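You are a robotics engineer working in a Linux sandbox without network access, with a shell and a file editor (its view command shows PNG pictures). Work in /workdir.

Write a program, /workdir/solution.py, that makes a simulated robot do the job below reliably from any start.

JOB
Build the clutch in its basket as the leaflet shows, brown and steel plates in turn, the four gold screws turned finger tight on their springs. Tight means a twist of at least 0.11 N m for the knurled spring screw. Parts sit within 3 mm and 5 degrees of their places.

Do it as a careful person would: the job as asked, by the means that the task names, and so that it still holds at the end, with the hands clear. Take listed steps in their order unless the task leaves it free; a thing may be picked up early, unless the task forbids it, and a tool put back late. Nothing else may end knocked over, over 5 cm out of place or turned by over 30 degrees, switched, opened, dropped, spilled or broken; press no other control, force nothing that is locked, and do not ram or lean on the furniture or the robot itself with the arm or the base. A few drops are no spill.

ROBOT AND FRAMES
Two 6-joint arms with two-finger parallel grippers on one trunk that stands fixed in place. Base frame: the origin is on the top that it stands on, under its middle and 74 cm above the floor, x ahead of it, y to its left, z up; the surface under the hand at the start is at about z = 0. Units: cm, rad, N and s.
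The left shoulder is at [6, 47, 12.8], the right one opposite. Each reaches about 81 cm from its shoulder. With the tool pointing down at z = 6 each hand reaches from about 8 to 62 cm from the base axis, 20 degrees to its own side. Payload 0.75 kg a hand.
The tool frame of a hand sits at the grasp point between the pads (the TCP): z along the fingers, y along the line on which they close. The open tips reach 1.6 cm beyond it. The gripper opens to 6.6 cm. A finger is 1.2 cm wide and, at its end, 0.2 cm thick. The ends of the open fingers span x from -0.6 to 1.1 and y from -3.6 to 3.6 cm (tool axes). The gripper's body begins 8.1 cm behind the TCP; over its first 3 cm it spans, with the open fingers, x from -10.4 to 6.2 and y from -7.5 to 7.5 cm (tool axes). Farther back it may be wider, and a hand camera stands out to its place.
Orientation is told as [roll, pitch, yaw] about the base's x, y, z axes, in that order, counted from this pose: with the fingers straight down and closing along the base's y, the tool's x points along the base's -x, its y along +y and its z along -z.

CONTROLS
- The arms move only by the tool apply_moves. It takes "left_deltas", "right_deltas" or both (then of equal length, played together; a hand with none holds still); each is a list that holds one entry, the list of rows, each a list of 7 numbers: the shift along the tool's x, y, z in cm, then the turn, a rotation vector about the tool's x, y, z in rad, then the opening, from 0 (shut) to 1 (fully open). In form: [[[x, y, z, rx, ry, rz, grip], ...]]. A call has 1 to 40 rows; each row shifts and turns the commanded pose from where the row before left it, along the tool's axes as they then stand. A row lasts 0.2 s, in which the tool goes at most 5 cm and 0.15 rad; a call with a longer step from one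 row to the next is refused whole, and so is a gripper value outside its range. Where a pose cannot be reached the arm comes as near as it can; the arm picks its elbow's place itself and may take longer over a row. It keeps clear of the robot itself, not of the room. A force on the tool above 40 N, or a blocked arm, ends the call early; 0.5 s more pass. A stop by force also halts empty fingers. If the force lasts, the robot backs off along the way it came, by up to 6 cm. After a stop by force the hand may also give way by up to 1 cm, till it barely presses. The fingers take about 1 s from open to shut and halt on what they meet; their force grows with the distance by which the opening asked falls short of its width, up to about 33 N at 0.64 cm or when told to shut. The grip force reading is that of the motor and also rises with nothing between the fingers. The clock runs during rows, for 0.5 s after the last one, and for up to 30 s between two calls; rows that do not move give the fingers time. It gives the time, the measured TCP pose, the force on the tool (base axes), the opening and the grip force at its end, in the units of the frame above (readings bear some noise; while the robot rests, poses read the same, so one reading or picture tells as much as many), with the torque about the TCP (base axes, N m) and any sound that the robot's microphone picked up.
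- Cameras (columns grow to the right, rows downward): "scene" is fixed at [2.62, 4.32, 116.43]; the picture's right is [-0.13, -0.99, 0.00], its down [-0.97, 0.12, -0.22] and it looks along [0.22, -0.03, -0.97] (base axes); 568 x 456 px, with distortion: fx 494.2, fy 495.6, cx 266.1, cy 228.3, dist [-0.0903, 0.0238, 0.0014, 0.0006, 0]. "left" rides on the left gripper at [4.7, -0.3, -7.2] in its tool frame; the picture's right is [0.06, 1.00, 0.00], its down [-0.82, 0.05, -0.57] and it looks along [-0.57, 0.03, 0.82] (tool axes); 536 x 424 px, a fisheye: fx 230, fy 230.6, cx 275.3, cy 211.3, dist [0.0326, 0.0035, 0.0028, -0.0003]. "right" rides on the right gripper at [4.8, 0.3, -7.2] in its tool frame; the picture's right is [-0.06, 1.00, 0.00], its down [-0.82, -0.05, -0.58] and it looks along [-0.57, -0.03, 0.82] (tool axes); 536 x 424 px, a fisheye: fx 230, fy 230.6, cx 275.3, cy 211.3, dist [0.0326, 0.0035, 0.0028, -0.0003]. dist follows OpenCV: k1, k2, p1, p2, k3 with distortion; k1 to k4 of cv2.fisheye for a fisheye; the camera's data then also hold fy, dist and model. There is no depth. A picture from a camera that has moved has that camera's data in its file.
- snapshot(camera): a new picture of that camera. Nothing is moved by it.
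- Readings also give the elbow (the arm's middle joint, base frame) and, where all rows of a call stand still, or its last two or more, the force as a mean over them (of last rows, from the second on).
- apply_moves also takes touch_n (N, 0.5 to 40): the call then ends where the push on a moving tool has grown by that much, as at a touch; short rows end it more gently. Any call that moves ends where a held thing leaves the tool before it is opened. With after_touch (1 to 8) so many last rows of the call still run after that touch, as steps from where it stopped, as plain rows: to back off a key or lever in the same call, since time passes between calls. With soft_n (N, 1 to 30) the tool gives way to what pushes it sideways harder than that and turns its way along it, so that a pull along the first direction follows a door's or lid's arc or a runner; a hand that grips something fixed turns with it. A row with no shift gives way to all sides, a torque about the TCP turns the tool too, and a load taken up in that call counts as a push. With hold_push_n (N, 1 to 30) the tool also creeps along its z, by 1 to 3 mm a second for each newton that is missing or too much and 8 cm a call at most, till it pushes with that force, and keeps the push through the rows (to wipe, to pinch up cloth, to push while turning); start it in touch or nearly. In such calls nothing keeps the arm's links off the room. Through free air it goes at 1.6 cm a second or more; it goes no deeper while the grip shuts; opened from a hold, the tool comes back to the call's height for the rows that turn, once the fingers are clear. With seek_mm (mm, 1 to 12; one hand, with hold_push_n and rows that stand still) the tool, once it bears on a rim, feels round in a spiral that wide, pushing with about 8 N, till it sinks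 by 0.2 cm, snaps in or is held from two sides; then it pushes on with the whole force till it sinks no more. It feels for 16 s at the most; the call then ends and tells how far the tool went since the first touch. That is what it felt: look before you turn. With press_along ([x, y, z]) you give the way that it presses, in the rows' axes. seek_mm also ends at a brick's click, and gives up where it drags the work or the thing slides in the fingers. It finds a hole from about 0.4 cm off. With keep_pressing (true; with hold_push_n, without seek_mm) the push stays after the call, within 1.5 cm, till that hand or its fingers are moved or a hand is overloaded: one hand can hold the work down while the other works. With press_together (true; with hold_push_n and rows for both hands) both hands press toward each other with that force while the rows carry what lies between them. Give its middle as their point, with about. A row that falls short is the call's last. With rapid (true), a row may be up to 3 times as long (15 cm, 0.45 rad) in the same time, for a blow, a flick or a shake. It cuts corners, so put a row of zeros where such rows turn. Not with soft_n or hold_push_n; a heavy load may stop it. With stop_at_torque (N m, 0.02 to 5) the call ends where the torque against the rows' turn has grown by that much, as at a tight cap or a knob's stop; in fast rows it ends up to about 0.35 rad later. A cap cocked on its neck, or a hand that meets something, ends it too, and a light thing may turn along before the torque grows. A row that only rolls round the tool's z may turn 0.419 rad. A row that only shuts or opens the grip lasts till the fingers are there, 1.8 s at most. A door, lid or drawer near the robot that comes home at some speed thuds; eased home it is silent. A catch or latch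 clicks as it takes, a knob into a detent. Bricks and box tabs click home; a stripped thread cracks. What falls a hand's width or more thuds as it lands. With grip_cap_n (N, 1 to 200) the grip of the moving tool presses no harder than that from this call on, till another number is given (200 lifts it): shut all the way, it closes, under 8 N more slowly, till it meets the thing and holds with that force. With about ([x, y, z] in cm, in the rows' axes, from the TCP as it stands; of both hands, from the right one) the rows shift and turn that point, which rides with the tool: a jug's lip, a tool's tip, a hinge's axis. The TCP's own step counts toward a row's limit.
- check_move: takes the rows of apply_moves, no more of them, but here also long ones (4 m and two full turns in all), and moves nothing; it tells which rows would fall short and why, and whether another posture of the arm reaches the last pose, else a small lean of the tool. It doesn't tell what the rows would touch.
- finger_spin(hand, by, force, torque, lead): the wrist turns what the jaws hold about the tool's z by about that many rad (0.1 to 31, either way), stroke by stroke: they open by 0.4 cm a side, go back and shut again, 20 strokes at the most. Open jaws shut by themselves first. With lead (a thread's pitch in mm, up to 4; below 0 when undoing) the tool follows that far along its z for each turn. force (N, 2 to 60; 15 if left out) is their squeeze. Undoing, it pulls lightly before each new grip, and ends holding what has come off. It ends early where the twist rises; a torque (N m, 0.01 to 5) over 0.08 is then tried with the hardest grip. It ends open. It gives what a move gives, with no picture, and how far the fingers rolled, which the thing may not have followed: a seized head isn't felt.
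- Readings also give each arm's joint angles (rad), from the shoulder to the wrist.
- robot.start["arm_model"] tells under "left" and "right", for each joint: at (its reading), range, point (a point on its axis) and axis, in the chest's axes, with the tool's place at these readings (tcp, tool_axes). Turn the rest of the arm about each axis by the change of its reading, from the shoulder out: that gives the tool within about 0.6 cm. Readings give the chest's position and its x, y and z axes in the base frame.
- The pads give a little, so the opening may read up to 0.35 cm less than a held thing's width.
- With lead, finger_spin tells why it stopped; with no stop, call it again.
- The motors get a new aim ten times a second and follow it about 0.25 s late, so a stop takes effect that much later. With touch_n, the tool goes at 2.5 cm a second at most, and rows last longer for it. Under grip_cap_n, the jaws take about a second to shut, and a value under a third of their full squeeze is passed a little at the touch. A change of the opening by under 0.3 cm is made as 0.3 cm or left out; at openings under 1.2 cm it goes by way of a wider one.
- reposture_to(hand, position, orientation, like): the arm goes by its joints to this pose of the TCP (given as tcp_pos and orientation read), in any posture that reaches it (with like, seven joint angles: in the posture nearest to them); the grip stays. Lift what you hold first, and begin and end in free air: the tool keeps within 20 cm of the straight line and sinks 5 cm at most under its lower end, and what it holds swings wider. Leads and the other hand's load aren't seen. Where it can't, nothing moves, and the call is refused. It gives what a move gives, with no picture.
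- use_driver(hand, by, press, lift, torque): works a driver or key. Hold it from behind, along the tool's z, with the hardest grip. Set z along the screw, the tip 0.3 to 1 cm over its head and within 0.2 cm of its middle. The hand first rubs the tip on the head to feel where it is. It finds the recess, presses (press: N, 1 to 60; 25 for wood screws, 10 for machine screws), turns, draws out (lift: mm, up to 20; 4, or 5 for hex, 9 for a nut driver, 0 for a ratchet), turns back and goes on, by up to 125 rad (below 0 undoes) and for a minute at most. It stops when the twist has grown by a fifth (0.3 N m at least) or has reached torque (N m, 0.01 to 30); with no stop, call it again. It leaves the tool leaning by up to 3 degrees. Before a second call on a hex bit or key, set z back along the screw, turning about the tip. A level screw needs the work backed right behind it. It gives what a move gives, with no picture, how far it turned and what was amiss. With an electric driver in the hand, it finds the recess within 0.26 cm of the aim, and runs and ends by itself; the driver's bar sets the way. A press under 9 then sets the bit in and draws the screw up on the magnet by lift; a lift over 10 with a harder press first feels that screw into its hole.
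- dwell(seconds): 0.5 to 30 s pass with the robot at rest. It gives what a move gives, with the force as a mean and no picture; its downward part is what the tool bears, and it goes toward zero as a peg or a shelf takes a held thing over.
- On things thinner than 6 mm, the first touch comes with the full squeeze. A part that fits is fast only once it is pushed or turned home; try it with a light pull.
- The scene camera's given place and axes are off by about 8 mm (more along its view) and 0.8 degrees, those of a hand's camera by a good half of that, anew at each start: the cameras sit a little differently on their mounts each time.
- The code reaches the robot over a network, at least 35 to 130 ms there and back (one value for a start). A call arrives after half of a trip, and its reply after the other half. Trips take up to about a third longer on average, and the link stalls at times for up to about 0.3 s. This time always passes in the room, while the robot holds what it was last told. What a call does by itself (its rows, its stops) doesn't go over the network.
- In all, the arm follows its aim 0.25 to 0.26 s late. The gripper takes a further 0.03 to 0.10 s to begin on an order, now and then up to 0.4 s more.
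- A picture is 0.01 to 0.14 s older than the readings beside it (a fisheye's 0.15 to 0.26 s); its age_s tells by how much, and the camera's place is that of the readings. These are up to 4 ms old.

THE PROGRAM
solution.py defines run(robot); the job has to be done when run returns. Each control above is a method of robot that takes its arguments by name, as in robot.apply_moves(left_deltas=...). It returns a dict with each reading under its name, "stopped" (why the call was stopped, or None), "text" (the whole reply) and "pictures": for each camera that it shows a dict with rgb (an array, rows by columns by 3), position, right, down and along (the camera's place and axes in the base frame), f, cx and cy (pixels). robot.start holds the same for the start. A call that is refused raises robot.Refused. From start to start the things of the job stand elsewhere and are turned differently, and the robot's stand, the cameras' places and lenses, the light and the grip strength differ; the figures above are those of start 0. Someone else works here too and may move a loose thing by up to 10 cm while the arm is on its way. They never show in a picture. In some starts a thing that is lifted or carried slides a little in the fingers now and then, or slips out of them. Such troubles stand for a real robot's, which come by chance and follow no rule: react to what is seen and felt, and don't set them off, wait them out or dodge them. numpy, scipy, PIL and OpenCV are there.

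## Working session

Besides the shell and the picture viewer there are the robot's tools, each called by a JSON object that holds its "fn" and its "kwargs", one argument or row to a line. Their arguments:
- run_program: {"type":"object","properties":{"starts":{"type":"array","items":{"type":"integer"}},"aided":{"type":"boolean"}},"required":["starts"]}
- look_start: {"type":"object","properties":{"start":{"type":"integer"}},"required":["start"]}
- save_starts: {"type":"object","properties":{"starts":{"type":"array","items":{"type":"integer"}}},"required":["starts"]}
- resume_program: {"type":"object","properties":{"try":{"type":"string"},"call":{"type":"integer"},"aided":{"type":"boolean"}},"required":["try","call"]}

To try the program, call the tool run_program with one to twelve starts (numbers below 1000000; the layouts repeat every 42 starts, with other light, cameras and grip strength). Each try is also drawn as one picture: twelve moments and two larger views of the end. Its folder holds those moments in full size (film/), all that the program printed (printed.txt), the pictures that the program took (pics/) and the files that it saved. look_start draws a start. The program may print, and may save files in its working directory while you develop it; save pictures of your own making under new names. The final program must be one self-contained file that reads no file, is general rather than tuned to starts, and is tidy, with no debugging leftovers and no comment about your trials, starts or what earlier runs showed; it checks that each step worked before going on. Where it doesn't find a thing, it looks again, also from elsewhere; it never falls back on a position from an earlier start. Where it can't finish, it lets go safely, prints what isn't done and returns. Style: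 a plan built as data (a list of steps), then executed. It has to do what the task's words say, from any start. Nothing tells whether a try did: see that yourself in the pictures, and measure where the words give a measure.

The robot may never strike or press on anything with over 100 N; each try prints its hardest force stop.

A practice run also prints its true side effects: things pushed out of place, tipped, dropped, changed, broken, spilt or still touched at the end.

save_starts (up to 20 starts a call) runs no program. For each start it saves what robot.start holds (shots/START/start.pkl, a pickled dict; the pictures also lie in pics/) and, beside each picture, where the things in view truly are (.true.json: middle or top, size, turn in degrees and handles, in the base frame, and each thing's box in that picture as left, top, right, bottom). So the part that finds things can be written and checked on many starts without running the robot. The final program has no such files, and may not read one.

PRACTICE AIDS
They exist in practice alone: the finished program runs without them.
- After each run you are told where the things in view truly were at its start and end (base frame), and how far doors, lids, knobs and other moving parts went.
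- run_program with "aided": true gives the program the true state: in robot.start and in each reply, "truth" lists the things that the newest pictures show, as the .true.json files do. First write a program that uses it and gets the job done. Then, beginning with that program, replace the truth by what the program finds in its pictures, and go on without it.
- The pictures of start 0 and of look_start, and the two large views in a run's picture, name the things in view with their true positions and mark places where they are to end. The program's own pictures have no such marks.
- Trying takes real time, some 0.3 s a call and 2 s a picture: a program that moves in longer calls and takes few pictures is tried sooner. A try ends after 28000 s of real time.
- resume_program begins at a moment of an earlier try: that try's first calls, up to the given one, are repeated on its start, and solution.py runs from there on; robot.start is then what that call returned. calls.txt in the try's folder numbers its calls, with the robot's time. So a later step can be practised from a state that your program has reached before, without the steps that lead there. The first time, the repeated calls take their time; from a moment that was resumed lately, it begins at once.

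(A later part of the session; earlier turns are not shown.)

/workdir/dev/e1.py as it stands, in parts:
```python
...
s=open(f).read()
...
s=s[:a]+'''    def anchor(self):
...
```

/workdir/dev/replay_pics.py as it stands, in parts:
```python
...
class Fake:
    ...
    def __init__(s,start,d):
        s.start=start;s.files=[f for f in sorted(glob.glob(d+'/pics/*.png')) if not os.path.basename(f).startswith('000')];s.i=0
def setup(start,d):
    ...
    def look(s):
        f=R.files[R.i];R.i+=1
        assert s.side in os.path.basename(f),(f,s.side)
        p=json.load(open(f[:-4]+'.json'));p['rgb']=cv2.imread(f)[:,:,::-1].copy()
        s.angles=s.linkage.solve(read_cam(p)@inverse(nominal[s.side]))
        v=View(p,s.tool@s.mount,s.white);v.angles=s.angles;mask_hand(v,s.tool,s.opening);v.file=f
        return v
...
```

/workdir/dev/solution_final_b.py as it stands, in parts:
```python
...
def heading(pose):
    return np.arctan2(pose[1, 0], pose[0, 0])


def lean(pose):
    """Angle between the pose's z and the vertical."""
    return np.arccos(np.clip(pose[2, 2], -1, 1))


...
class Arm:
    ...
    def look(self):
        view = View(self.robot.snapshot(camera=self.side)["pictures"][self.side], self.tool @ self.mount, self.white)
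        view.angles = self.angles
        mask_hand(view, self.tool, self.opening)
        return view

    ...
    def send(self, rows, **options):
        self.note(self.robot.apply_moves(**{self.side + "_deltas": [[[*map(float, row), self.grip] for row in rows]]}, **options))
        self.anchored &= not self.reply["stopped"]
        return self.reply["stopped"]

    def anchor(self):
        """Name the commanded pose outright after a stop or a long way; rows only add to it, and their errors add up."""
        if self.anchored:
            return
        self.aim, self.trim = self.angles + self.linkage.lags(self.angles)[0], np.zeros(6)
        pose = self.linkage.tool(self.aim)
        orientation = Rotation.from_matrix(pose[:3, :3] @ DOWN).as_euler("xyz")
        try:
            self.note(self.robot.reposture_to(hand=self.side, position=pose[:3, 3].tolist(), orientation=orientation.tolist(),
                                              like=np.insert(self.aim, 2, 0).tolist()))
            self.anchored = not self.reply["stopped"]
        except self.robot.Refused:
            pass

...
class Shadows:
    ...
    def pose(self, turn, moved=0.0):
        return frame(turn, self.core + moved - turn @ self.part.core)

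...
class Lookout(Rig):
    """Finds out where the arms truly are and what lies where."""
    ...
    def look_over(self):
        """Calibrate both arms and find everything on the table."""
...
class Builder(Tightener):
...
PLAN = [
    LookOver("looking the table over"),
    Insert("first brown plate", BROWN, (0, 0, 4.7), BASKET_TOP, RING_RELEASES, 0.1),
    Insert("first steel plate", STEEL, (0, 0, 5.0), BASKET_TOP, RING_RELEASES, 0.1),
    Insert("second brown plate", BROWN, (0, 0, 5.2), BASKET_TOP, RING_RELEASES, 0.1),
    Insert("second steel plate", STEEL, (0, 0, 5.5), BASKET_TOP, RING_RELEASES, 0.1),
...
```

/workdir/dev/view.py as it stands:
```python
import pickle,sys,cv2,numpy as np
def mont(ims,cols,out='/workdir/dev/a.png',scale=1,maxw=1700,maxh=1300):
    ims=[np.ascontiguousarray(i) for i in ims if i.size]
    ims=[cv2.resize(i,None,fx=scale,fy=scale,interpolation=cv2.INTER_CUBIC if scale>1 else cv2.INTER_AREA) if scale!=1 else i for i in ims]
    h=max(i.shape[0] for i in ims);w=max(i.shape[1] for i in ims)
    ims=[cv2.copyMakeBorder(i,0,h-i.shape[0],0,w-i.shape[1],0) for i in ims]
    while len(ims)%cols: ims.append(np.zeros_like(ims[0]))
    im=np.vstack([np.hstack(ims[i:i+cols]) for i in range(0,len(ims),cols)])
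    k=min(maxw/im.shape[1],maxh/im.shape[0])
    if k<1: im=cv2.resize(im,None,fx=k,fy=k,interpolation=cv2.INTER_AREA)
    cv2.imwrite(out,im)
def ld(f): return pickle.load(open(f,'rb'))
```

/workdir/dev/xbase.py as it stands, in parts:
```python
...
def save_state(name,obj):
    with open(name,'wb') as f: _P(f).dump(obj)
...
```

```bash
cd /workdir/dev; ls ../runs/054_start38290/pics/*.png | xargs -n1 basename | sort -n | tr '\n' ' ' | cut -c1-3000; echo; awk '$1>=300 && $1<=440' ../runs/054_start38290/calls.txt | tr '\n' ';' | sed 's/apply_moves/am/g; s/reposture_to/rp/g; s/snapshot/SNAP/g'
```

```text
000_left.png 000_right.png 000_scene.png 001_right.png 002_left.png 008_left.png 012_left.png 015_left.png 019_left.png 023_left.png 027_left.png 031_left.png 034_left.png 035_left.png 039_left.png 043_left.png 047_left.png 050_left.png 054_left.png 057_left.png 061_left.png 065_left.png 068_left.png 071_left.png 074_left.png 081_right.png 084_right.png 088_right.png 092_right.png 095_right.png 099_right.png 102_right.png 106_right.png 107_right.png 111_right.png 114_right.png 117_right.png 120_right.png 123_right.png 126_right.png 129_right.png 132_right.png 136_right.png 139_right.png 142_right.png 149_left.png 152_left.png 157_left.png 165_left.png 168_left.png 172_left.png 180_left.png 183_left.png 190_left.png 194_right.png 198_right.png 202_right.png 210_right.png 212_right.png 221_right.png 225_right.png 228_right.png 235_right.png 240_left.png 243_left.png 247_left.png 256_left.png 258_left.png 261_left.png 267_left.png 269_left.png 275_left.png 280_right.png 283_right.png 287_right.png 299_right.png 301_right.png 308_right.png 311_right.png 317_right.png 321_left.png 325_left.png 329_left.png 339_left.png 342_left.png 347_left.png 349_left.png 355_left.png 360_right.png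 363_right.png 369_left.png 379_left.png 381_left.png 389_left.png 397_left.png 402_left.png 405_left.png 411_left.png 416_left.png 419_left.png 422_left.png 427_left.png 435_left.png 438_left.png 446_left.png 455_left.png 462_left.png 469_left.png 476_left.png 484_left.png 491_left.png 502_left.png 509_left.png 511_left.png 514_left.png 517_left.png 523_right.png 526_right.png 529_right.png 535_left.png 538_left.png 541_left.png 544_right.png 547_right.png 550_right.png 554_right.png 557_right.png 560_right.png 563_right.png 566_right.png 569_right.png 572_right.png 575_right.png 578_right.png 581_left.png 584_left.png 587_left.png 591_left.png 594_left.png 597_left.png 600_left.png 603_left.png 606_left.png 609_left.png 612_left.png 615_left.png 621_right.png 624_right.png 627_right.png 630_right.png 633_right.png 636_right.png 642_right.png 645_right.png 649_right.png 652_right.png 655_right.png 658_right.png 661_right.png 664_right.png 667_right.png 670_right.png 673_right.png 677_right.png 682_right.png 685_right.png 688_right.png 691_right.png 694_right.png 697_right.png 700_right.png 704_right.png 707_right.png 710_right.png 713_right.png 716_right.png 721_right.png 723_right.png 726_right.png 730_right.png 733_right.png 737_right.png 740_right.png 743_right.png 747_left.png 750_left.png 755_right.png 758_right.png 766_left.png 770_left.png 773_left.png 778_right.png 781_right.png 784_right.png 789_left.png 792_left.png 798_right.png 802_right.png 807_left.png 810_left.png 817_right.png 820_right.png 823_right.png 828_left.png 832_left.png 835_left.png 840_right.png 843_right.png 848_left.png 851_left.png 856_right.png 859_right.png 867_left.png 870_left.png 873_left.png 878_right.png 881_right.png 884_right.png 885_right.png 888_right.png 891_right.png 894_right.pn

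300 492.7 s am;301 492.8 s SNAP;302 493.9 s rp;303 496.9 s am;304 498.2 s am;305 499.4 s am;306 499.5 s SNAP;307 501.4 s am;308 501.5 s SNAP;309 502.9 s am;310 504.0 s am;311 505.0 s am;312 507.8 s am;313 509.0 s am;314 509.1 s SNAP;315 514.0 s am;316 515.0 s rp;317 519.2 s am;318 519.3 s SNAP;319 520.6 s rp;320 526.4 s am;321 526.5 s SNAP;322 530.9 s rp;323 537.9 s am;324 539.3 s am;325 540.3 s rp;326 546.4 s am;327 546.4 s SNAP;328 547.3 s rp;329 549.3 s am;330 550.5 s am;331 552.0 s am;332 553.8 s am;333 554.8 s am;334 555.8 s am;335 558.2 s am;336 558.3 s SNAP;337 563.8 s am;338 563.9 s SNAP;339 565.0 s rp;340 568.6 s am;341 570.0 s am;342 571.2 s am;343 572.4 s am;344 573.8 s am;345 575.2 s am;346 575.3 s SNAP;347 577.0 s am;348 578.7 s am;349 580.3 s am;350 581.5 s am;351 582.7 s am;352 584.3 s am;353 584.4 s SNAP;354 586.2 s am;355 587.4 s am;356 599.0 s am;357 599.8 s rp;358 599.9 s SNAP;359 602.3 s am;360 603.9 s am;361 604.0 s SNAP;362 606.2 s am;363 607.8 s am;364 609.4 s am;365 611.0 s am;366 611.1 s SNAP;367 613.3 s am;368 614.6 s am;369 622.2 s am;370 623.0 s rp;371 623.1 s SNAP;372 625.4 s am;373 627.0 s am;374 627.1 s SNAP;375 629.3 s am;376 630.7 s am;377 630.8 s SNAP;378 635.5 s am;379 636.3 s rp;380 637.7 s am;381 639.1 s am;382 639.2 s SNAP;383 641.0 s am;384 642.6 s am;385 644.4 s am;386 646.2 s am;387 647.8 s am;388 649.2 s am;389 649.5 s SNAP;390 651.3 s am;391 652.9 s am;392 653.0 s SNAP;393 655.1 s am;394 656.7 s am;395 657.6 s rp;396 658.8 s am;397 660.0 s am;398 662.4 s am;399 666.7 s am;400 666.8 s SNAP;401 667.8 s rp;402 671.4 s am;403 672.6 s am;404 673.8 s am;405 675.4 s am;406 677.0 s am;407 678.3 s am;408 678.4 s SNAP;409 680.3 s am;410 682.1 s am;411 683.4 s am;412 684.8 s am;413 686.4 s am;414 688.0 s am;415 688.1 s SNAP;416 689.8 s am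;417 691.1 s am;418 692.3 s am;419 693.9 s am;420 695.1 s am;421 696.3 s am;422 696.4 s SNAP;423 698.1 s am;424 699.8 s am;425 701.4 s am;426 703.0 s am;427 704.2 s am;428 705.6 s am;429 705.7 s SNAP;430 708.3 s am;431 710.1 s am;432 711.3 s am;433 712.9 s am;434 714.3 s am;435 716.1 s am;436 716.2 s SNAP;437 717.6 s am;438 719.2 s am;439 720.4 s am;440 722.0 s am;
```

```bash
cd /workdir/dev; cat > pm2.py <<'E'
import sys,glob,os,cv2,numpy as np
from view import mont
d=glob.glob(f'/workdir/runs/{sys.argv[1]}*')[0];a,b=int(sys.argv[2]),int(sys.argv[3]);box=eval(sys.argv[4]);sc=float(sys.argv[5]);cols=int(sys.argv[6])
ims=[]
for f in sorted((f for f in glob.glob(d+'/pics/*.png') if 'scene' not in f),key=lambda f:int(os.path.basename(f).split('_')[0])):
    if a<=int(os.path.basename(f).split('_')[0])<=b:
        im=cv2.imread(f)[box[0]:box[1],box[2]:box[3]][::-1,::-1];im=cv2.resize((255*(im/255.)**.75).astype(np.uint8),None,fx=sc,fy=sc,interpolation=cv2.INTER_CUBIC)
        cv2.putText(im,os.path.basename(f)[:-4],(5,20),0,.6,(0,255,255),2);ims.append(im)
mont(ims,cols,out='/workdir/dev/'+(sys.argv[7] if len(sys.argv)>7 else 'a.png'))
E
python pm2.py 054_start38290 369 517 "(110,250,200,350)" 2.2 5
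```

```text
(no output)
```

View /workdir/dev/a.png

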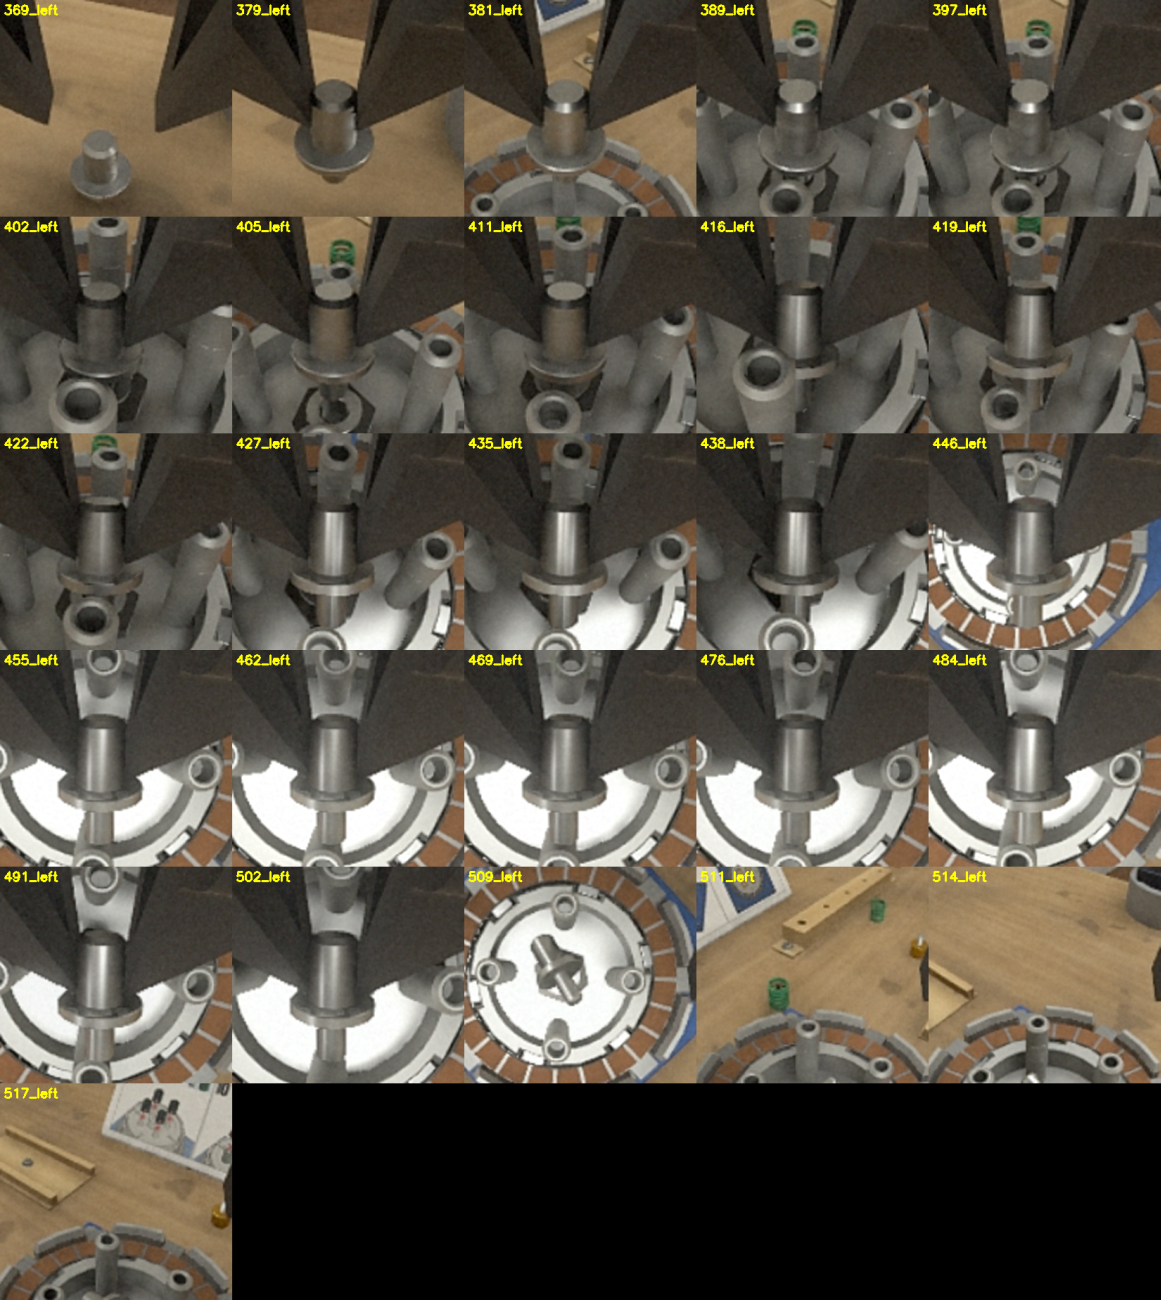

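{"fn": "save_starts", "kwargs": {
  "starts": [38290]
}}

```text
shots/38290: start.pkl, pics/000_scene.true.json, pics/000_right.true.json, pics/000_left.true.json
```

```bash
cd /workdir/dev; cat > t48.py <<'E'
from replay_pics import *
start=ld('/workdir/shots/38290/start.pkl')
R=setup(start,'/workdir/runs/054_start38290')
B=Builder(R,[s.part for s in PLAN if isinstance(s,Insert)])
def survey(s,arm):
    n=0
    while arm.side in os.path.basename(R.files[R.i+n]) and n<11: n+=1
    print('survey from',os.path.basename(R.files[R.i]),n)
    vs=[arm.look() for _ in range(n+1) if arm.side in os.path.basename(R.files[R.i])]
    return vs[1:]
Lookout.survey=survey
B.look_over()
for t in B.world.things: print(getattr(t.shape,'name',type(t.shape).__name__),t.pose[:3,3],round(np.degrees(heading(t.pose))),round(np.degrees(lean(t.pose))))
for a in B.arms: print(a.side,a.errors,a.mount[:3,3])
save_state('/tmp/b38290.pkl',B)
E
sleep 5; python t48.py; grep -h -A14 "PICK lifter" ../runs/04[6-9]*/log.txt | grep -E "lowered|press|TROUBLE" | cut -d']' -f2 | cut -c1-20 | sort | uniq -c; for f in ../runs/0[3-5]*/log.txt; do awk '/===== lifter/{p=1} /===== pressure/{p=0} p&&/lowered|TROUBLE/' $f | cut -d']' -f2 | cut -c1-40 | tr '\n' ','; echo; done | sort | uniq -c
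```

```text
survey from 035_left.png 11
      1  ===== pressure plat
      2  TROUBLE the lifter 
     10  lowered True
      1  press (-0.0 -0.2 8.
      1  press (-1.3 -1.0 10
     18 
      4  TROUBLE the lifter is not where it was , TROUBLE the lifter is not where it was , lowered True,
      1  TROUBLE the lifter is not where it was , lowered False, lowered False, lowered True,
      1  lowered False, lowered False, lowered False, TROUBLE the lifter does not go in in [', lowered False, lowered False, lowered True,
      3  lowered False, lowered False, lowered True,
      8  lowered False, lowered True,
     50  lowered True,Traceback (most recent call last):
  File "/workdir/dev/t48.py", line 12, in <module>
    B.look_over()
    ~~~~~~~~~~~^^
  File "/workdir/src/55_lookout.py", line 145, in look_over
    self.calibrate(arm, rank > 0)
    ~~~~~~~~~~~~~~^^^^^^^^^^^^^^^
  File "/workdir/src/55_lookout.py", line 55, in calibrate
    view = self.look_from(arm, angles)
  File "/workdir/src/55_lookout.py", line 25, in look_from
    return arm.look()
           ~~~~~~~~^^
  File "/workdir/dev/replay_pics.py", line 12, in look
    assert s.side in os.path.basename(f),(f,s.side)
           ^^^^^^^^^^^^^^^^^^^^^^^^^^^^^
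AssertionError: ('/workdir/runs/054_start38290/pics/1002_left.png', 'right')
```

```bash
cd /workdir/dev; sed -i "s|s.files=\[f for f in sorted(glob.glob(d+'/pics/\*.png'))|s.files=[f for f in sorted(glob.glob(d+'/pics/*.png'),key=lambda f:int(os.path.basename(f).split('_')[0]))|" replay_pics.py; python t48.py | tail -22 | grep -E "Clutch|lifter|right|left"; for f in ../runs/0[3-5]*/log.txt; do n=$(awk '/===== lifter/{p=1} /===== pressure/{p=0} p&&/lowered False/' $f | wc -l); if [ $n -gt 0 ]; then echo "$f $n $(ls $(dirname $f)/rec.pkl 2>/dev/null)"; fi; done
```

```text
lifter [ 7.885 -8.23  -0.005] 0 0
right [-0.009  0.002 -0.    -0.013 -0.01   0.    -1.508 -0.004  0.111 -0.003 -0.001 -0.001  0.044  0.045 -0.007  0.    -0.001  0.   ] [ 4.093  0.288 -6.622]
left [-0.     0.     0.009  0.037 -0.003  0.067 -0.    -0.     0.061 -0.004 -0.004  0.    -0.035  0.032  0.01   0.002 -0.002 -0.   ] [ 4.545 -0.588 -6.868]
../runs/030_start13/log.txt 1 ../runs/030_start13/rec.pkl
../runs/030_start16/log.txt 1 ../runs/030_start16/rec.pkl
../runs/030_start18/log.txt 1 ../runs/030_start18/rec.pkl
../runs/030_start8/log.txt 2 ../runs/030_start8/rec.pkl
../runs/034_start24/log.txt 1 ../runs/034_start24/rec.pkl
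../runs/034_start26/log.txt 2 ../runs/034_start26/rec.pkl
../runs/034_start31/log.txt 2 ../runs/034_start31/rec.pkl
../runs/035_start32/log.txt 1 ../runs/035_start32/rec.pkl
../runs/035_start36/log.txt 1 ../runs/035_start36/rec.pkl
../runs/037_start1589/log.txt 1 ../runs/037_start1589/rec.pkl
../runs/037_start1740/log.txt 5 ../runs/037_start1740/rec.pkl
../runs/046_start5009/log.txt 1 ../runs/046_start5009/rec.pkl
../runs/049_start34400/log.txt 2 ../runs/049_start34400/rec.pkl
```

```bash
cd /workdir/dev; for r in 037_start1740 049_start34400 046_start5009 034_start26 034_start31 035_start36; do echo "#### $r"; awk '/===== lifter/{p=1} /===== pressure/{p=0} p' ../runs/$r/log.txt | sed -n '/INSERT/,$p' | cut -c1-150 | head -32; done
```

```text
#### 037_start1740
[420 v106] INSERT right slope 0.06
[422 v107] hold (-0.2 -0.0 -0.4 mm|1.0 -3.1 -0.1) w 1.06 [9] max 0.74 n84 truth err [ 0.3 -0.2  0.6] tilt 3/3 yaw 3
[422 v107]  clutch (-0.1 -0.3 -0.1 mm|-0.3 -0.0 -0.0) 0.91/0.90 n337 part at (-2.5 -0.8 112.8 mm|-1.0 2.8 0.1)
[430 v108] hold (0.7 0.0 -0.3 mm|-0.6 4.5 -0.0) w 1.06 [9] max 0.77 n84 truth err [ 1.   1.4 -0.3] tilt 1/4 yaw 3
[430 v108]  clutch (0.1 0.2 -0.4 mm|-0.0 -0.0 0.1) 0.90/0.89 n279 part at (0.9 0.8 60.1 mm|2.3 -3.1 -0.3)
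[435 v109] hold (0.2 -0.1 -0.7 mm|0.7 0.5 0.0) w 1.06 [9] max 0.74 n83 truth err [ 1.4  1.6 -0.8] tilt 4/1 yaw 3
[435 v109]  clutch (-0.1 -0.0 -0.2 mm|-0.1 -0.0 -0.0) 0.92/0.92 n290 part at (0.6 0.7 60.4 mm|0.8 -0.3 -0.1)
[441 v110] hold (-0.4 0.0 1.2 mm|0.2 0.3 0.0) w 1.06 [9] max 0.76 n83 truth err [ 1.5  1.4 -0.1] tilt 4/1 yaw 4
[441 v110]  clutch (0.0 0.2 -0.4 mm|-0.0 -0.0 -0.0) 0.92/0.92 n290 part at (-0.4 -0.5 63.3 mm|0.9 -0.1 0.1)
[443 v111] hold (0.5 -0.0 -1.4 mm|0.0 -2.3 0.0) w 1.06 [9] max 0.75 n83 truth err [ 0.9  1.2 -0.5] tilt 4/2 yaw 4
[443 v111]  clutch (0.1 0.3 -0.1 mm|-0.0 -0.0 -0.0) 0.88/0.88 n291 part at (-0.6 -0.3 60.7 mm|-0.7 1.5 0.1)
[450 v112] hold (-0.3 0.0 0.7 mm|-0.3 2.6 -0.0) w 1.06 [9] max 0.73 n83 truth err [ 1.   1.7 -0.6] tilt 2/3 yaw 4
[450 v112]  clutch (0.0 0.5 -0.2 mm|-0.1 -0.0 -0.0) 0.91/0.91 n300 part at (1.6 1.7 62.7 mm|2.0 -1.9 0.1)
[457 v113] hold (0.2 -0.0 -0.1 mm|0.3 -0.4 0.1) w 1.06 [9] max 0.78 n69 truth err [ 1.2  1.2 -0.6] tilt 6/1 yaw 3
[457 v113]  clutch (0.1 0.9 -0.1 mm|0.0 -0.1 -0.0) 0.89/0.89 n285 part at (-1.1 -0.8 59.6 mm|-0.8 0.8 -0.4)
[463 v113] press (-0.8 -0.7 9.5 mm|0.0 0.0 0.6) None
[464 v114] hold (0.4 0.1 1.0 mm|-0.4 0.6 -0.0) w 1.06 [9] max 0.76 n84 truth err [ 2.   1.8 -0.9] tilt 6/1 yaw 9
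[464 v114]  clutch (0.2 0.3 -0.2 mm|-0.0 0.0 -0.0) 0.87/0.88 n265 part at (2.9 2.3 45.2 mm|-0.6 -0.1 -0.7)
[464 v114] lowered False
[467 v115] hold (-0.4 0.1 0.5 mm|-0.3 -1.2 -0.0) w 1.06 [9] max 0.73 n84 truth err [ 1.7  1.2 -1.3] tilt 6/2 yaw 9
[467 v115]  clutch (0.1 0.1 -0.1 mm|-0.1 -0.0 0.0) 0.89/0.89 n323 part at (2.5 1.4 66.8 mm|-1.6 0.5 -0.7)
[474 v116] hold (0.3 -0.0 -0.2 mm|0.0 1.2 -0.0) w 1.06 [9] max 0.74 n84 truth err [ 1.6  1.6 -1.1] tilt 5/1 yaw 10
[474 v116]  clutch (0.2 0.3 -0.0 mm|-0.1 -0.1 0.0) 0.90/0.90 n290 part at (0.8 0.2 61.9 mm|0.5 -0.7 0.1)
[477 v117] hold (-0.2 0.0 -0.1 mm|-0.1 -2.1 -0.0) w 1.06 [9] max 0.71 n84 truth err [ 1.4  0.9 -1.4] tilt 5/1 yaw 10
[477 v117]  clutch (0.2 0.0 -0.4 mm|-0.1 -0.1 -0.1) 0.91/0.91 n288 part at (-0.9 -0.6 62.0 mm|-1.0 0.9 0.0)
[484 v118] hold (0.1 -0.0 0.2 mm|0.0 2.3 0.0) w 1.06 [9] max 0.72 n82 truth err [2.1 2.3 0. ] tilt 5/1 yaw 10
[484 v118]  clutch (0.0 0.3 0.1 mm|-0.1 -0.1 -0.0) 0.90/0.89 n296 part at (0.5 2.1 61.9 mm|1.0 -0.8 0.2)
[491 v119] hold (-0.1 -0.0 0.1 mm|-0.1 -0.6 0.0) w 1.06 [9] max 0.68 n82 truth err [ 2.   2.2 -0.5] tilt 5/0 yaw 10
[491 v119]  clutch (0.3 0.4 -0.4 mm|-0.1 -0.2 -0.0) 0.89/0.89 n286 part at (-1.0 -0.3 61.9 mm|-0.1 -0.1 0.0)
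[498 v120] hold (-0.1 0.1 0.0 mm|0.2 -0.5 -0.0) w 1.06 [9] max 0.69 n84 truth err [ 1.5  2.2 -0.6] tilt 5/0 yaw 10
[498 v120]  clutch (0.1 0.3 -0.2 mm|-0.1 -0.0 -0.0) 0.90/0.90 n290 part at (0.5 -0.4 61.6 mm|-0.3 0.0 -0.1)
[504 v121] hold (-0.1 0.0 -0.2 mm|-0.2 -1.9 0.0) w 1.06 [9] max 0.69 n84 truth err [ 1.6  1.  -0.3] tilt 5/2 yaw 10
#### 049_start34400
[380 v97] INSERT left slope 0.06
[382 v98] hold (-0.3 0.1 0.5 mm|0.1 0.4 -0.0) w 1.05 [9] max 0.76 n87 truth err [ 1.1 -1.4  0.4] tilt 3/1 yaw 69
[382 v98]  clutch (0.4 -0.1 0.1 mm|0.0 -0.0 0.1) 0.91/0.91 n338 part at (-1.0 -0.4 112.3 mm|-0.4 -0.6 -0.2)
[385 v99] hold (0.3 -0.1 -0.7 mm|0.0 -0.1 0.0) w 1.05 [9] max 0.82 n87 truth err [ 2.  -1.6  0.1] tilt 3/0 yaw 70
[385 v99]  clutch (0.7 -0.1 0.4 mm|-0.0 -0.1 0.1) 0.91/0.91 n304 part at (0.3 -0.4 60.7 mm|0.1 0.2 0.0)
[392 v100] hold (0.1 0.1 -0.1 mm|-0.4 -0.0 -0.0) w 1.05 [9] max 0.75 n87 truth err [ 2.4 -1.6 -0.4] tilt 3/1 yaw 69
[392 v100]  clutch (0.6 -0.1 0.2 mm|-0.0 -0.1 -0.0) 0.91/0.90 n313 part at (0.8 -2.6 61.4 mm|-0.6 0.4 -0.0)
[395 v101] hold (-0.0 -0.1 -0.0 mm|0.5 -0.1 -0.0) w 1.05 [9] max 0.82 n87 truth err [ 1.7 -1.7 -0.3] tilt 4/0 yaw 69
[395 v101]  clutch (0.5 -0.2 -0.2 mm|-0.0 -0.1 0.0) 0.91/0.91 n308 part at (0.3 0.6 62.8 mm|0.4 0.2 0.0)
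[399 v102] hold (0.0 -0.0 -0.0 mm|0.5 0.0 -0.0) w 1.05 [9] max 0.79 n87 truth err [ 1.5 -1.  -0.4] tilt 4/1 yaw 70
[399 v102]  clutch (0.4 -0.1 -0.1 mm|-0.0 -0.1 0.0) 0.90/0.90 n306 part at (0.1 0.3 61.6 mm|0.8 0.0 0.0)
[400 v102] lowered False
[403 v103] hold (-0.2 0.1 0.7 mm|-0.6 0.5 -0.0) w 1.05 [9] max 0.77 n87 truth err [ 2.2 -1.3 -0.3] tilt 4/1 yaw 70
[403 v103]  clutch (0.6 -0.1 -0.1 mm|0.0 -0.1 0.1) 0.90/0.89 n326 part at (-0.5 0.0 69.8 mm|0.6 0.5 0.0)
[408 v104] hold (0.2 -0.1 -0.6 mm|0.7 -0.8 -0.0) w 1.05 [9] max 0.80 n87 truth err [ 1.9 -1.3 -1.1] tilt 5/2 yaw 70
[408 v104]  clutch (0.5 -0.1 -0.0 mm|-0.0 -0.0 0.0) 0.89/0.89 n305 part at (0.2 0.4 60.9 mm|2.3 0.8 -0.0)
[412 v105] hold (0.0 0.1 -0.1 mm|-0.5 0.2 0.0) w 1.05 [9] max 0.80 n87 truth err [ 2.1 -1.1 -0.1] tilt 3/1 yaw 70
[412 v105]  clutch (0.4 -0.2 0.0 mm|-0.1 -0.1 0.0) 0.92/0.93 n301 part at (-0.3 -0.1 61.9 mm|-0.6 0.1 0.1)
[417 v106] hold (-0.1 0.0 0.3 mm|-0.2 0.5 0.0) w 1.05 [9] max 0.82 n87 truth err [ 1.5 -1.5 -0.1] tilt 2/1 yaw 70
[417 v106]  clutch (0.1 -0.3 0.1 mm|0.0 -0.0 0.1) 0.91/0.91 n286 part at (1.4 -1.4 53.8 mm|-0.8 -0.1 0.1)
[417 v106] lowered False
[420 v107] hold (-0.2 0.0 0.7 mm|0.3 1.1 -0.0) w 1.05 [9] max 0.76 n86 truth err [ 2.1 -1.2  0.2] tilt 2/2 yaw 70
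[420 v107]  clutch (0.6 -0.1 0.3 mm|0.0 -0.1 0.1) 0.91/0.91 n328 part at (1.9 -1.4 68.9 mm|-1.2 -1.0 0.1)
[427 v108] hold (0.3 -0.0 -0.8 mm|0.2 -1.1 -0.0) w 1.05 [9] max 0.76 n87 truth err [ 1.9 -0.9 -0.3] tilt 2/0 yaw 70
[427 v108]  clutch (0.5 -0.1 -0.1 mm|-0.0 -0.1 0.1) 0.91/0.91 n316 part at (1.6 -0.9 62.8 mm|-0.3 -0.3 0.1)
[434 v109] hold (-0.2 0.0 0.7 mm|0.1 1.4 -0.0) w 1.05 [9] max 0.71 n87 truth err [ 1.8 -0.9  0.4] tilt 2/2 yaw 70
[434 v109]  clutch (0.6 -0.2 -0.2 mm|0.0 -0.1 0.0) 0.89/0.89 n305 part at (-0.3 -1.1 62.7 mm|-1.5 -1.0 -0.1)
[436 v110] hold (0.2 -0.1 -0.7 mm|-0.1 -1.8 0.0) w 1.05 [9] max 0.79 n87 truth err [ 1.2 -0.8 -0.6] tilt 2/0 yaw 70
[436 v110]  clutch (0.3 -0.1 0.0 mm|0.0 -0.1 0.0) 0.93/0.93 n300 part at (-0.0 0.3 61.4 mm|-0.1 0.2 0.1)
[440 v111] hold (-0.4 0.1 0.3 mm|-0.4 2.8 0.0) w 1.05 [9] max 0.76 n86 truth err [ 1.1 -1.   0.2] tilt 3/2 yaw 71
[440 v111]  clutch (0.6 -0.4 0.1 mm|-0.0 -0.1 0.1) 0.89/0.89 n252 part at (-0.1 0.1 47.1 mm|-1.3 -0.9 -0.0)
[440 v111] lowered True
#### 046_start5009
[637 v160] INSERT right slope 0.08
[639 v161] hold (-0.2 0.0 0.3 mm|0.3 -0.8 -0.0) w 1.05 [9] max 0.74 n87 truth err [ 0.8  1.8 -0.8] tilt 2/1 yaw -31
[639 v161]  clutch (0.0 0.1 -0.2 mm|-0.1 -0.1 0.0) 0.90/0.90 n340 part at (-1.2 -0.5 113.4 mm|-0.1 0.7 -0.1)
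[646 v162] hold (-0.1 0.1 0.4 mm|-0.1 2.0 -0.0) w 1.05 [9] max 0.81 n88 truth err [ 1.   1.9 -0.6] tilt 2/2 yaw -31
[646 v162]  clutch (0.1 0.7 -0.1 mm|0.0 -0.1 -0.0) 0.91/0.91 n288 part at (0.4 -0.4 60.5 mm|1.2 -1.0 0.2)
[649 v163] hold (-0.0 0.0 0.5 mm|-0.3 1.9 -0.0) w 1.05 [9] max 0.78 n88 truth err [2.2 1.9 0.3] tilt 4/2 yaw -32
[649 v163]  clutch (0.4 0.4 -0.1 mm|-0.1 -0.2 -0.1) 0.92/0.92 n302 part at (0.5 0.6 62.4 mm|1.0 -1.5 -0.1)
[654 v164] hold (-0.1 -0.0 -0.1 mm|0.1 -1.6 0.0) w 1.05 [9] max 0.80 n86 truth err [ 1.3  1.8 -0.2] tilt 4/1 yaw -31
[654 v164]  clutch (0.2 0.3 0.1 mm|-0.1 -0.1 -0.0) 0.92/0.92 n296 part at (-0.8 -0.7 61.7 mm|-0.4 -0.1 0.2)
[661 v165] hold (0.0 0.0 -0.3 mm|0.1 -0.8 0.0) w 1.05 [9] max 0.79 n88 truth err [1.5 1.6 0.1] tilt 4/1 yaw -31
[661 v165]  clutch (-0.1 0.4 -0.0 mm|-0.0 -0.1 -0.0) 0.93/0.92 n305 part at (0.6 1.0 60.1 mm|-0.6 0.4 0.1)
[668 v166] hold (0.2 -0.0 0.1 mm|0.0 2.3 -0.0) w 1.05 [9] max 0.78 n88 truth err [ 1.6  1.4 -0.3] tilt 5/1 yaw -32
[668 v166]  clutch (0.2 0.2 -0.1 mm|-0.0 -0.1 -0.0) 0.92/0.92 n291 part at (-0.3 -0.8 59.8 mm|0.1 -0.6 -0.1)
[671 v167] hold (0.0 -0.0 -0.6 mm|-0.0 -2.8 0.0) w 1.05 [9] max 0.78 n86 truth err [ 1.7  2.  -1.4] tilt 4/2 yaw -32
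[671 v167]  clutch (0.2 0.4 -0.3 mm|-0.1 -0.1 0.0) 0.93/0.92 n299 part at (-0.7 -1.1 61.0 mm|-1.6 1.2 0.0)
[675 v167] lowered False
[678 v168] hold (-0.2 -0.0 0.6 mm|-0.3 0.6 0.0) w 1.05 [9] max 0.75 n86 truth err [ 1.5  1.1 -0. ] tilt 3/1 yaw -32
[678 v168]  clutch (-0.0 0.4 -0.2 mm|0.0 -0.0 0.0) 0.91/0.91 n328 part at (1.7 1.7 69.2 mm|0.2 -0.5 0.1)
[684 v169] hold (0.1 0.0 -0.4 mm|0.2 -0.3 -0.0) w 1.05 [9] max 0.77 n88 truth err [ 1.1  1.7 -0.9] tilt 4/1 yaw -32
[684 v169]  clutch (-0.1 0.4 -0.1 mm|0.0 -0.1 -0.1) 0.91/0.91 n303 part at (0.1 0.1 61.2 mm|-0.7 0.5 -0.1)
[688 v169] press (-0.9 -0.6 9.3 mm|0.5 -0.6 0.1) ): it sank and bears again, or is held fro
[689 v170] hold (-0.9 -0.2 0.9 mm|0.7 -2.3 -0.1) w 1.05 [9] max 0.82 n86 truth err [-0.2  1.2  0.8] tilt 2/3 yaw -32
[689 v170]  clutch (0.1 0.9 0.2 mm|0.1 -0.1 -0.0) 0.89/0.89 n260 part at (0.2 -0.2 46.7 mm|-2.2 2.0 -0.2)
[689 v170] lowered True
[695 v171]  clutch (-0.1 0.3 -0.2 mm|-0.1 -0.1 0.0) 0.92/0.92 n365
[695 v171] settled (0.9 0.2 -0.1 mm|0.4 -0.6 -0.0) 0.81 0.81 0.83 0.36 n84 truth err [ 0.7  0.1 -0.1] tilt 0/1 yaw -32
#### 034_start26
[475 v120] INSERT right slope 0.12
[477 v121] hold (0.3 -0.1 -0.0 mm|-0.0 2.7 0.0) w 1.05 [9] max 0.81 n83 truth err [ 1.   1.2 -0.3] tilt 1/3 yaw 172
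[477 v121]  clutch (0.1 0.4 -0.0 mm|0.0 0.0 -0.1) 0.89 n338 part at (-0.5 1.5 112.8 mm|2.0 -1.9 0.3)
[485 v122] hold (0.1 -0.0 0.8 mm|0.0 3.3 0.0) w 1.05 [9] max 0.79 n83 truth err [ 1.4  1.6 -0.1] tilt 2/3 yaw 171
[485 v122]  clutch (0.1 0.2 -0.1 mm|0.1 -0.0 0.0) 0.91 n293 part at (2.0 1.0 63.1 mm|2.0 -2.2 -0.1)
[489 v123] hold (0.1 0.0 -0.3 mm|-0.1 -0.2 0.0) w 1.05 [9] max 0.74 n83 truth err [2.2 1.6 0.5] tilt 5/0 yaw 171
[489 v123]  clutch (0.1 0.4 0.0 mm|0.1 0.1 -0.0) 0.90 n288 part at (0.1 0.1 61.5 mm|-0.3 -0.3 -0.0)
[493 v123] press (-5.2 -0.2 7.4 mm|0.2 -0.8 0.3) ): it sank and bears again, or is held fro
[494 v124] hold (0.2 -0.0 1.9 mm|0.2 -7.4 -0.0) w 1.05 [9] max 0.81 n79 truth err [ 1.8  2.  -0.6] tilt 13/7 yaw 171
[494 v124]  clutch (0.1 0.4 0.3 mm|0.0 0.0 0.0) 0.90 n283 part at (2.5 2.0 50.2 mm|-5.3 4.3 -0.3)
[494 v124] lowered False
[497 v125] hold (-0.2 -0.1 0.3 mm|0.9 -1.3 -0.1) w 1.05 [9] max 0.83 n82 truth err [1.3 1.8 0.1] tilt 13/8 yaw 171
[497 v125]  clutch (0.3 0.3 0.0 mm|0.0 -0.0 0.0) 0.91 n322 part at (1.4 0.8 66.2 mm|-5.7 5.8 -0.3)
[505 v126] hold (0.0 0.1 0.1 mm|-0.4 1.0 0.0) w 1.05 [9] max 0.78 n82 truth err [2.1 1.9 0. ] tilt 5/1 yaw 171
[505 v126]  clutch (0.3 0.6 -0.1 mm|0.1 -0.0 -0.0) 0.95 n261 part at (-1.0 -0.7 62.1 mm|-0.3 -0.5 0.1)
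[512 v127] hold (-0.9 0.0 -0.0 mm|-0.1 -5.6 -0.0) w 1.05 [9] max 0.83 n82 truth err [ 0.4  1.1 -0.3] tilt 5/5 yaw 171
[512 v127]  clutch (0.1 0.4 0.1 mm|0.0 0.0 0.0) 0.91 n269 part at (-1.6 -2.5 61.6 mm|-4.2 3.0 -0.2)
[516 v128] hold (-0.3 -0.0 0.9 mm|0.4 1.1 -0.1) w 1.05 [9] max 0.82 n88 truth err [0.  0.2 0.5] tilt 0/1 yaw 171
[516 v128]  clutch (0.2 0.4 0.0 mm|0.0 -0.0 -0.0) 0.95 n267 part at (-0.0 0.1 62.4 mm|1.2 -0.4 -0.1)
[519 v129] hold (0.8 0.1 -0.5 mm|-0.7 2.5 0.1) w 1.05 [9] max 0.69 n88 truth err [1.1 1.2 0.4] tilt 0/3 yaw 172
[519 v129]  clutch (0.2 0.5 0.1 mm|0.1 -0.1 -0.0) 0.93 n242 part at (1.8 1.3 51.3 mm|1.8 -2.4 0.1)
[519 v129] lowered False
[522 v130] hold (-0.9 -0.1 0.6 mm|0.5 -2.6 -0.1) w 1.05 [9] max 0.84 n82 truth err [0.6 0.6 1.3] tilt 1/0 yaw 171
[522 v130]  clutch (0.3 0.5 0.3 mm|0.1 -0.1 -0.0) 0.94 n291 part at (-0.5 -0.6 69.0 mm|0.3 -0.1 -0.1)
[529 v131] hold (-0.2 0.0 0.6 mm|-0.2 0.6 0.0) w 1.05 [9] max 0.87 n88 truth err [ 0.5 -0.1  1.5] tilt 1/1 yaw 171
[529 v131]  clutch (0.3 0.5 -0.0 mm|0.1 -0.0 -0.0) 0.96 n266 part at (0.5 -0.4 61.5 mm|0.3 -0.7 -0.1)
[536 v132] hold (0.0 -0.0 -0.1 mm|0.3 -0.6 -0.1) w 1.05 [9] max 0.85 n86 truth err [ 0.5 -0.1  1.3] tilt 1/0 yaw 171
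[536 v132]  clutch (0.4 0.4 -0.0 mm|0.1 -0.1 0.0) 0.94 n270 part at (0.4 0.7 61.3 mm|0.3 -0.1 -0.1)
[543 v133] hold (0.1 0.0 -0.2 mm|-0.2 0.2 0.0) w 1.05 [9] max 0.80 n86 truth err [-0.3  0.1  1.2] tilt 1/1 yaw 171
[543 v133]  clutch (0.2 0.4 0.0 mm|0.1 -0.1 -0.1) 0.94 n270 part at (0.7 0.8 61.1 mm|0.2 -0.4 0.1)
[550 v134] hold (-0.1 0.0 0.1 mm|0.2 0.0 -0.0) w 1.05 [9] max 0.76 n86 truth err [-0.   0.1  1.2] tilt 1/1 yaw 171
[550 v134]  clutch (0.4 0.5 0.1 mm|0.1 -0.1 0.0) 0.93 n281 part at (0.7 0.9 64.1 mm|0.5 -0.3 0.0)
#### 034_start31
[320 v89] INSERT right slope 0.13
[322 v90] hold (0.4 -0.0 -0.0 mm|0.2 2.8 -0.0) w 1.04 [9] max 0.77 n91 truth err [ 1.2  1.7 -0.9] tilt 1/3 yaw -25
[322 v90]  clutch (0.2 0.3 -0.4 mm|0.0 0.0 0.0) 0.90 n330 part at (1.6 1.2 112.6 mm|2.6 -2.3 -0.3)
[325 v91] hold (-0.2 0.1 -0.5 mm|-0.5 -2.6 0.1) w 1.04 [9] max 0.71 n91 truth err [ 0.8  0.7 -0.8] tilt 2/3 yaw -25
[325 v91]  clutch (0.2 0.3 -0.1 mm|0.0 0.1 -0.0) 0.89 n302 part at (-0.9 -1.3 60.3 mm|-2.4 1.6 -0.1)
[332 v92] hold (0.2 0.1 1.0 mm|0.1 4.5 0.0) w 1.04 [9] max 0.73 n91 truth err [1.6 1.4 0.4] tilt 0/4 yaw -24
[332 v92]  clutch (0.2 0.6 -0.2 mm|0.1 0.0 0.1) 0.92 n306 part at (1.3 0.8 63.6 mm|3.1 -3.0 -0.0)
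[338 v93] hold (-0.5 -0.0 -0.1 mm|-0.4 -3.4 0.0) w 1.04 [9] max 0.68 n91 truth err [ 0.5  0.6 -0.3] tilt 4/3 yaw -24
[338 v93]  clutch (-0.0 0.2 -0.3 mm|0.0 0.1 0.0) 0.91 n305 part at (-1.2 -1.5 62.1 mm|-2.7 2.1 0.1)
[345 v94] hold (0.2 -0.0 0.3 mm|0.5 2.5 -0.1) w 1.04 [9] max 0.73 n91 truth err [1.1 1.3 0.7] tilt 2/2 yaw -24
[345 v94]  clutch (0.1 0.3 -0.2 mm|-0.0 0.0 0.0) 0.90 n295 part at (0.2 0.5 59.8 mm|1.7 -0.9 0.2)
[352 v95] hold (-0.5 0.0 0.3 mm|0.1 -2.3 0.0) w 1.04 [9] max 0.73 n91 truth err [0.9 0.5 0.5] tilt 4/3 yaw -25
[352 v95]  clutch (0.1 0.2 -0.2 mm|0.0 0.1 0.0) 0.92 n298 part at (-1.8 -2.3 62.7 mm|-2.0 1.9 -0.0)
[359 v96] hold (0.8 -0.1 -0.4 mm|0.1 3.5 -0.1) w 1.04 [9] max 0.68 n91 truth err [1.6 1.6 0.4] tilt 1/4 yaw -24
[359 v96]  clutch (0.1 0.4 -0.2 mm|0.0 0.1 0.0) 0.92 n306 part at (3.3 2.0 60.6 mm|2.5 -2.9 0.1)
[367 v96] press (2.1 0.5 9.1 mm|1.1 -0.3 1.8) None
[368 v97] hold (0.6 -0.0 0.3 mm|-0.9 2.5 0.0) w 1.04 [9] max 0.65 n89 truth err [ 1.4  0.9 -0.9] tilt 2/3 yaw -29
[368 v97]  clutch (0.3 0.3 -0.4 mm|-0.0 0.0 -0.1) 0.89 n256 part at (2.0 1.7 45.5 mm|0.1 -3.2 -1.7)
[368 v97] lowered False
[371 v98] hold (-0.6 0.0 -0.1 mm|0.8 -3.6 0.0) w 1.04 [9] max 0.73 n89 truth err [ 0.9  0.6 -1.2] tilt 2/2 yaw -28
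[371 v98]  clutch (0.3 0.1 -0.2 mm|-0.0 0.0 -0.0) 0.91 n326 part at (0.5 0.9 70.9 mm|-1.8 -0.0 -1.6)
[374 v99] hold (0.0 0.0 -0.1 mm|-0.2 -0.3 0.0) w 1.04 [9] max 0.74 n89 truth err [ 0.6  0.1 -0.6] tilt 1/1 yaw -27
[374 v99]  clutch (0.0 0.1 -0.3 mm|-0.0 -0.0 0.0) 0.90 n305 part at (0.5 -0.2 61.6 mm|-0.5 -0.0 0.1)
[377 v100] hold (0.5 0.0 0.9 mm|-0.0 5.0 -0.0) w 1.04 [9] max 0.67 n89 truth err [ 1.3  1.2 -0.6] tilt 0/4 yaw -27
[377 v100]  clutch (0.4 0.3 -0.3 mm|0.0 0.0 0.0) 0.92 n272 part at (1.7 1.7 51.7 mm|2.3 -2.8 0.1)
[377 v100] lowered False
[380 v101] hold (-0.3 -0.0 0.9 mm|0.3 0.5 -0.0) w 1.04 [9] max 0.72 n71 truth err [0.9 1.5 0.6] tilt 0/4 yaw -27
[380 v101]  clutch (0.2 0.2 -0.3 mm|-0.0 0.0 0.1) 0.89 n326 part at (1.6 2.1 70.0 mm|2.8 -2.9 0.1)
[382 v102] hold (0.2 0.0 -0.6 mm|0.1 0.3 0.0) w 1.04 [9] max 0.70 n71 truth err [1.4 1.3 0.1] tilt 4/0 yaw -27
[382 v102]  clutch (0.2 0.2 -0.3 mm|0.0 0.0 -0.0) 0.89 n301 part at (0.3 0.1 60.4 mm|0.0 -0.1 0.2)
[389 v103] hold (-0.1 0.1 0.4 mm|0.1 -0.1 0.0) w 1.04 [9] max 0.70 n71 truth err [1.5 1.8 0.4] tilt 4/1 yaw -27
[389 v103]  clutch (0.1 0.4 -0.3 mm|0.0 0.1 0.0) 0.92 n314 part at (0.4 1.6 63.8 mm|0.7 -0.2 -0.0)
#### 035_start36
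[324 v87] INSERT right slope 0.09
[326 v88] hold (-0.8 0.1 1.2 mm|-1.0 -2.1 0.1) w 1.09 [9] max 0.80 n90 truth err [0.4 0.4 0.5] tilt 2/2 yaw -84
[326 v88]  clutch (0.0 0.1 0.0 mm|-0.1 -0.0 -0.1) 0.92 n384 part at (3.8 -2.3 115.4 mm|-1.4 -1.3 -0.3)
[334 v89] hold (0.5 -0.1 -0.5 mm|1.4 2.3 -0.2) w 1.09 [9] max 0.77 n90 truth err [0.2 1.8 0.4] tilt 1/2 yaw -84
[334 v89]  clutch (-0.0 0.3 0.1 mm|0.1 0.0 0.0) 0.90 n251 part at (-0.1 2.1 61.3 mm|1.9 1.1 -0.2)
[341 v90] hold (-0.1 0.0 0.2 mm|-0.3 1.0 0.1) w 1.09 [9] max 0.81 n90 truth err [0.3 1.5 0.5] tilt 3/1 yaw -83
[341 v90]  clutch (-0.1 0.1 -0.0 mm|0.0 0.0 0.0) 0.91 n248 part at (-0.8 -0.2 60.5 mm|0.9 0.6 0.2)
[348 v91] hold (0.3 -0.0 -0.6 mm|0.1 -0.2 -0.0) w 1.09 [9] max 0.77 n74 truth err [-0.1  2.3 -0.7] tilt 3/1 yaw -84
[348 v91]  clutch (-0.5 0.3 -0.1 mm|0.1 0.1 0.1) 0.91 n248 part at (0.1 -0.8 59.4 mm|0.4 0.6 -0.0)
[355 v92] hold (-0.2 0.0 0.7 mm|-0.2 0.5 0.0) w 1.09 [9] max 0.82 n91 truth err [0.4 1.6 0.1] tilt 3/2 yaw -83
[355 v92]  clutch (-0.4 -0.3 0.1 mm|-0.0 0.1 -0.1) 0.89 n252 part at (0.6 1.3 63.0 mm|1.5 0.3 0.2)
[362 v93] hold (0.1 -0.0 -0.4 mm|0.2 -0.7 -0.0) w 1.09 [9] max 0.80 n90 truth err [-0.7  1.7 -0.3] tilt 3/1 yaw -84
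[362 v93]  clutch (-0.2 0.3 0.1 mm|0.1 0.0 -0.0) 0.88 n249 part at (-0.8 -1.3 61.6 mm|0.3 0.8 -0.1)
[369 v94] hold (-0.1 -0.0 0.3 mm|0.1 0.5 -0.0) w 1.09 [9] max 0.84 n90 truth err [-0.5  1.5  0.1] tilt 3/1 yaw -83
[369 v94]  clutch (-0.4 0.3 0.1 mm|0.1 0.0 -0.0) 0.91 n252 part at (-1.5 -2.5 62.0 mm|0.6 1.1 0.1)
[379 v94] press (-4.2 1.2 10.0 mm|-0.8 0.3 -0.4) ): it sank and bears again, or is held fro
[380 v95] hold (0.8 -0.0 1.2 mm|-0.2 -0.1 0.0) w 1.09 [9] max 0.67 n88 truth err [-0.6  2.9 -2.2] tilt 11/2 yaw -81
[380 v95]  clutch (-0.4 0.2 -0.1 mm|-0.0 0.0 -0.0) 0.89 n228 part at (-0.6 6.0 47.9 mm|0.9 1.3 0.5)
[380 v95] lowered False
[383 v96] hold (-0.4 0.1 1.0 mm|0.3 1.3 -0.0) w 1.09 [9] max 0.71 n89 truth err [-0.   3.2 -0.7] tilt 11/3 yaw -81
[383 v96]  clutch (-0.2 0.1 0.2 mm|0.1 0.1 0.0) 0.93 n267 part at (-0.4 5.8 69.1 mm|1.9 1.6 0.4)
[390 v97] hold (0.5 0.0 0.7 mm|-0.6 -8.4 0.1) w 1.09 [9] max 0.80 n87 truth err [-0.6  1.7 -0.5] tilt 13/9 yaw -82
[390 v97]  clutch (-0.1 0.2 0.1 mm|0.2 -0.0 -0.0) 0.89 n253 part at (-0.3 -3.8 62.7 mm|-8.8 -0.3 0.1)
[393 v98] hold (-0.2 -0.1 0.5 mm|0.3 0.2 -0.0) w 1.09 [9] max 0.77 n91 truth err [-0.   1.7 -0.2] tilt 4/0 yaw -82
[393 v98]  clutch (-0.2 0.1 0.2 mm|-0.1 0.1 -0.0) 0.90 n241 part at (0.1 -0.4 62.7 mm|0.3 0.1 -0.1)
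[397 v98] press (2.1 0.3 11.1 mm|-1.6 -0.5 0.0) ): it sank and bears again, or is held fro
[398 v99] hold (-0.1 0.0 1.3 mm|-0.1 -1.8 0.0) w 1.09 [9] max 0.72 n87 truth err [-0.8  0.5  0.1] tilt 2/2 yaw -80
[398 v99]  clutch (-0.5 0.0 0.1 mm|-0.0 0.2 0.0) 0.88 n210 part at (0.0 0.2 46.0 mm|-1.0 1.7 0.2)
[398 v99] lowered True
[404 v100]  clutch (-0.1 0.2 -0.0 mm|-0.0 -0.0 -0.0) 0.89 n361
[404 v100] settled (0.1 0.9 -1.5 mm|0.5 -0.1 -0.0) 0.92 0.90 0.94 0.56 n84 truth err [ 0.1  0.7 -1.5] tilt 0/1 yaw -80
```

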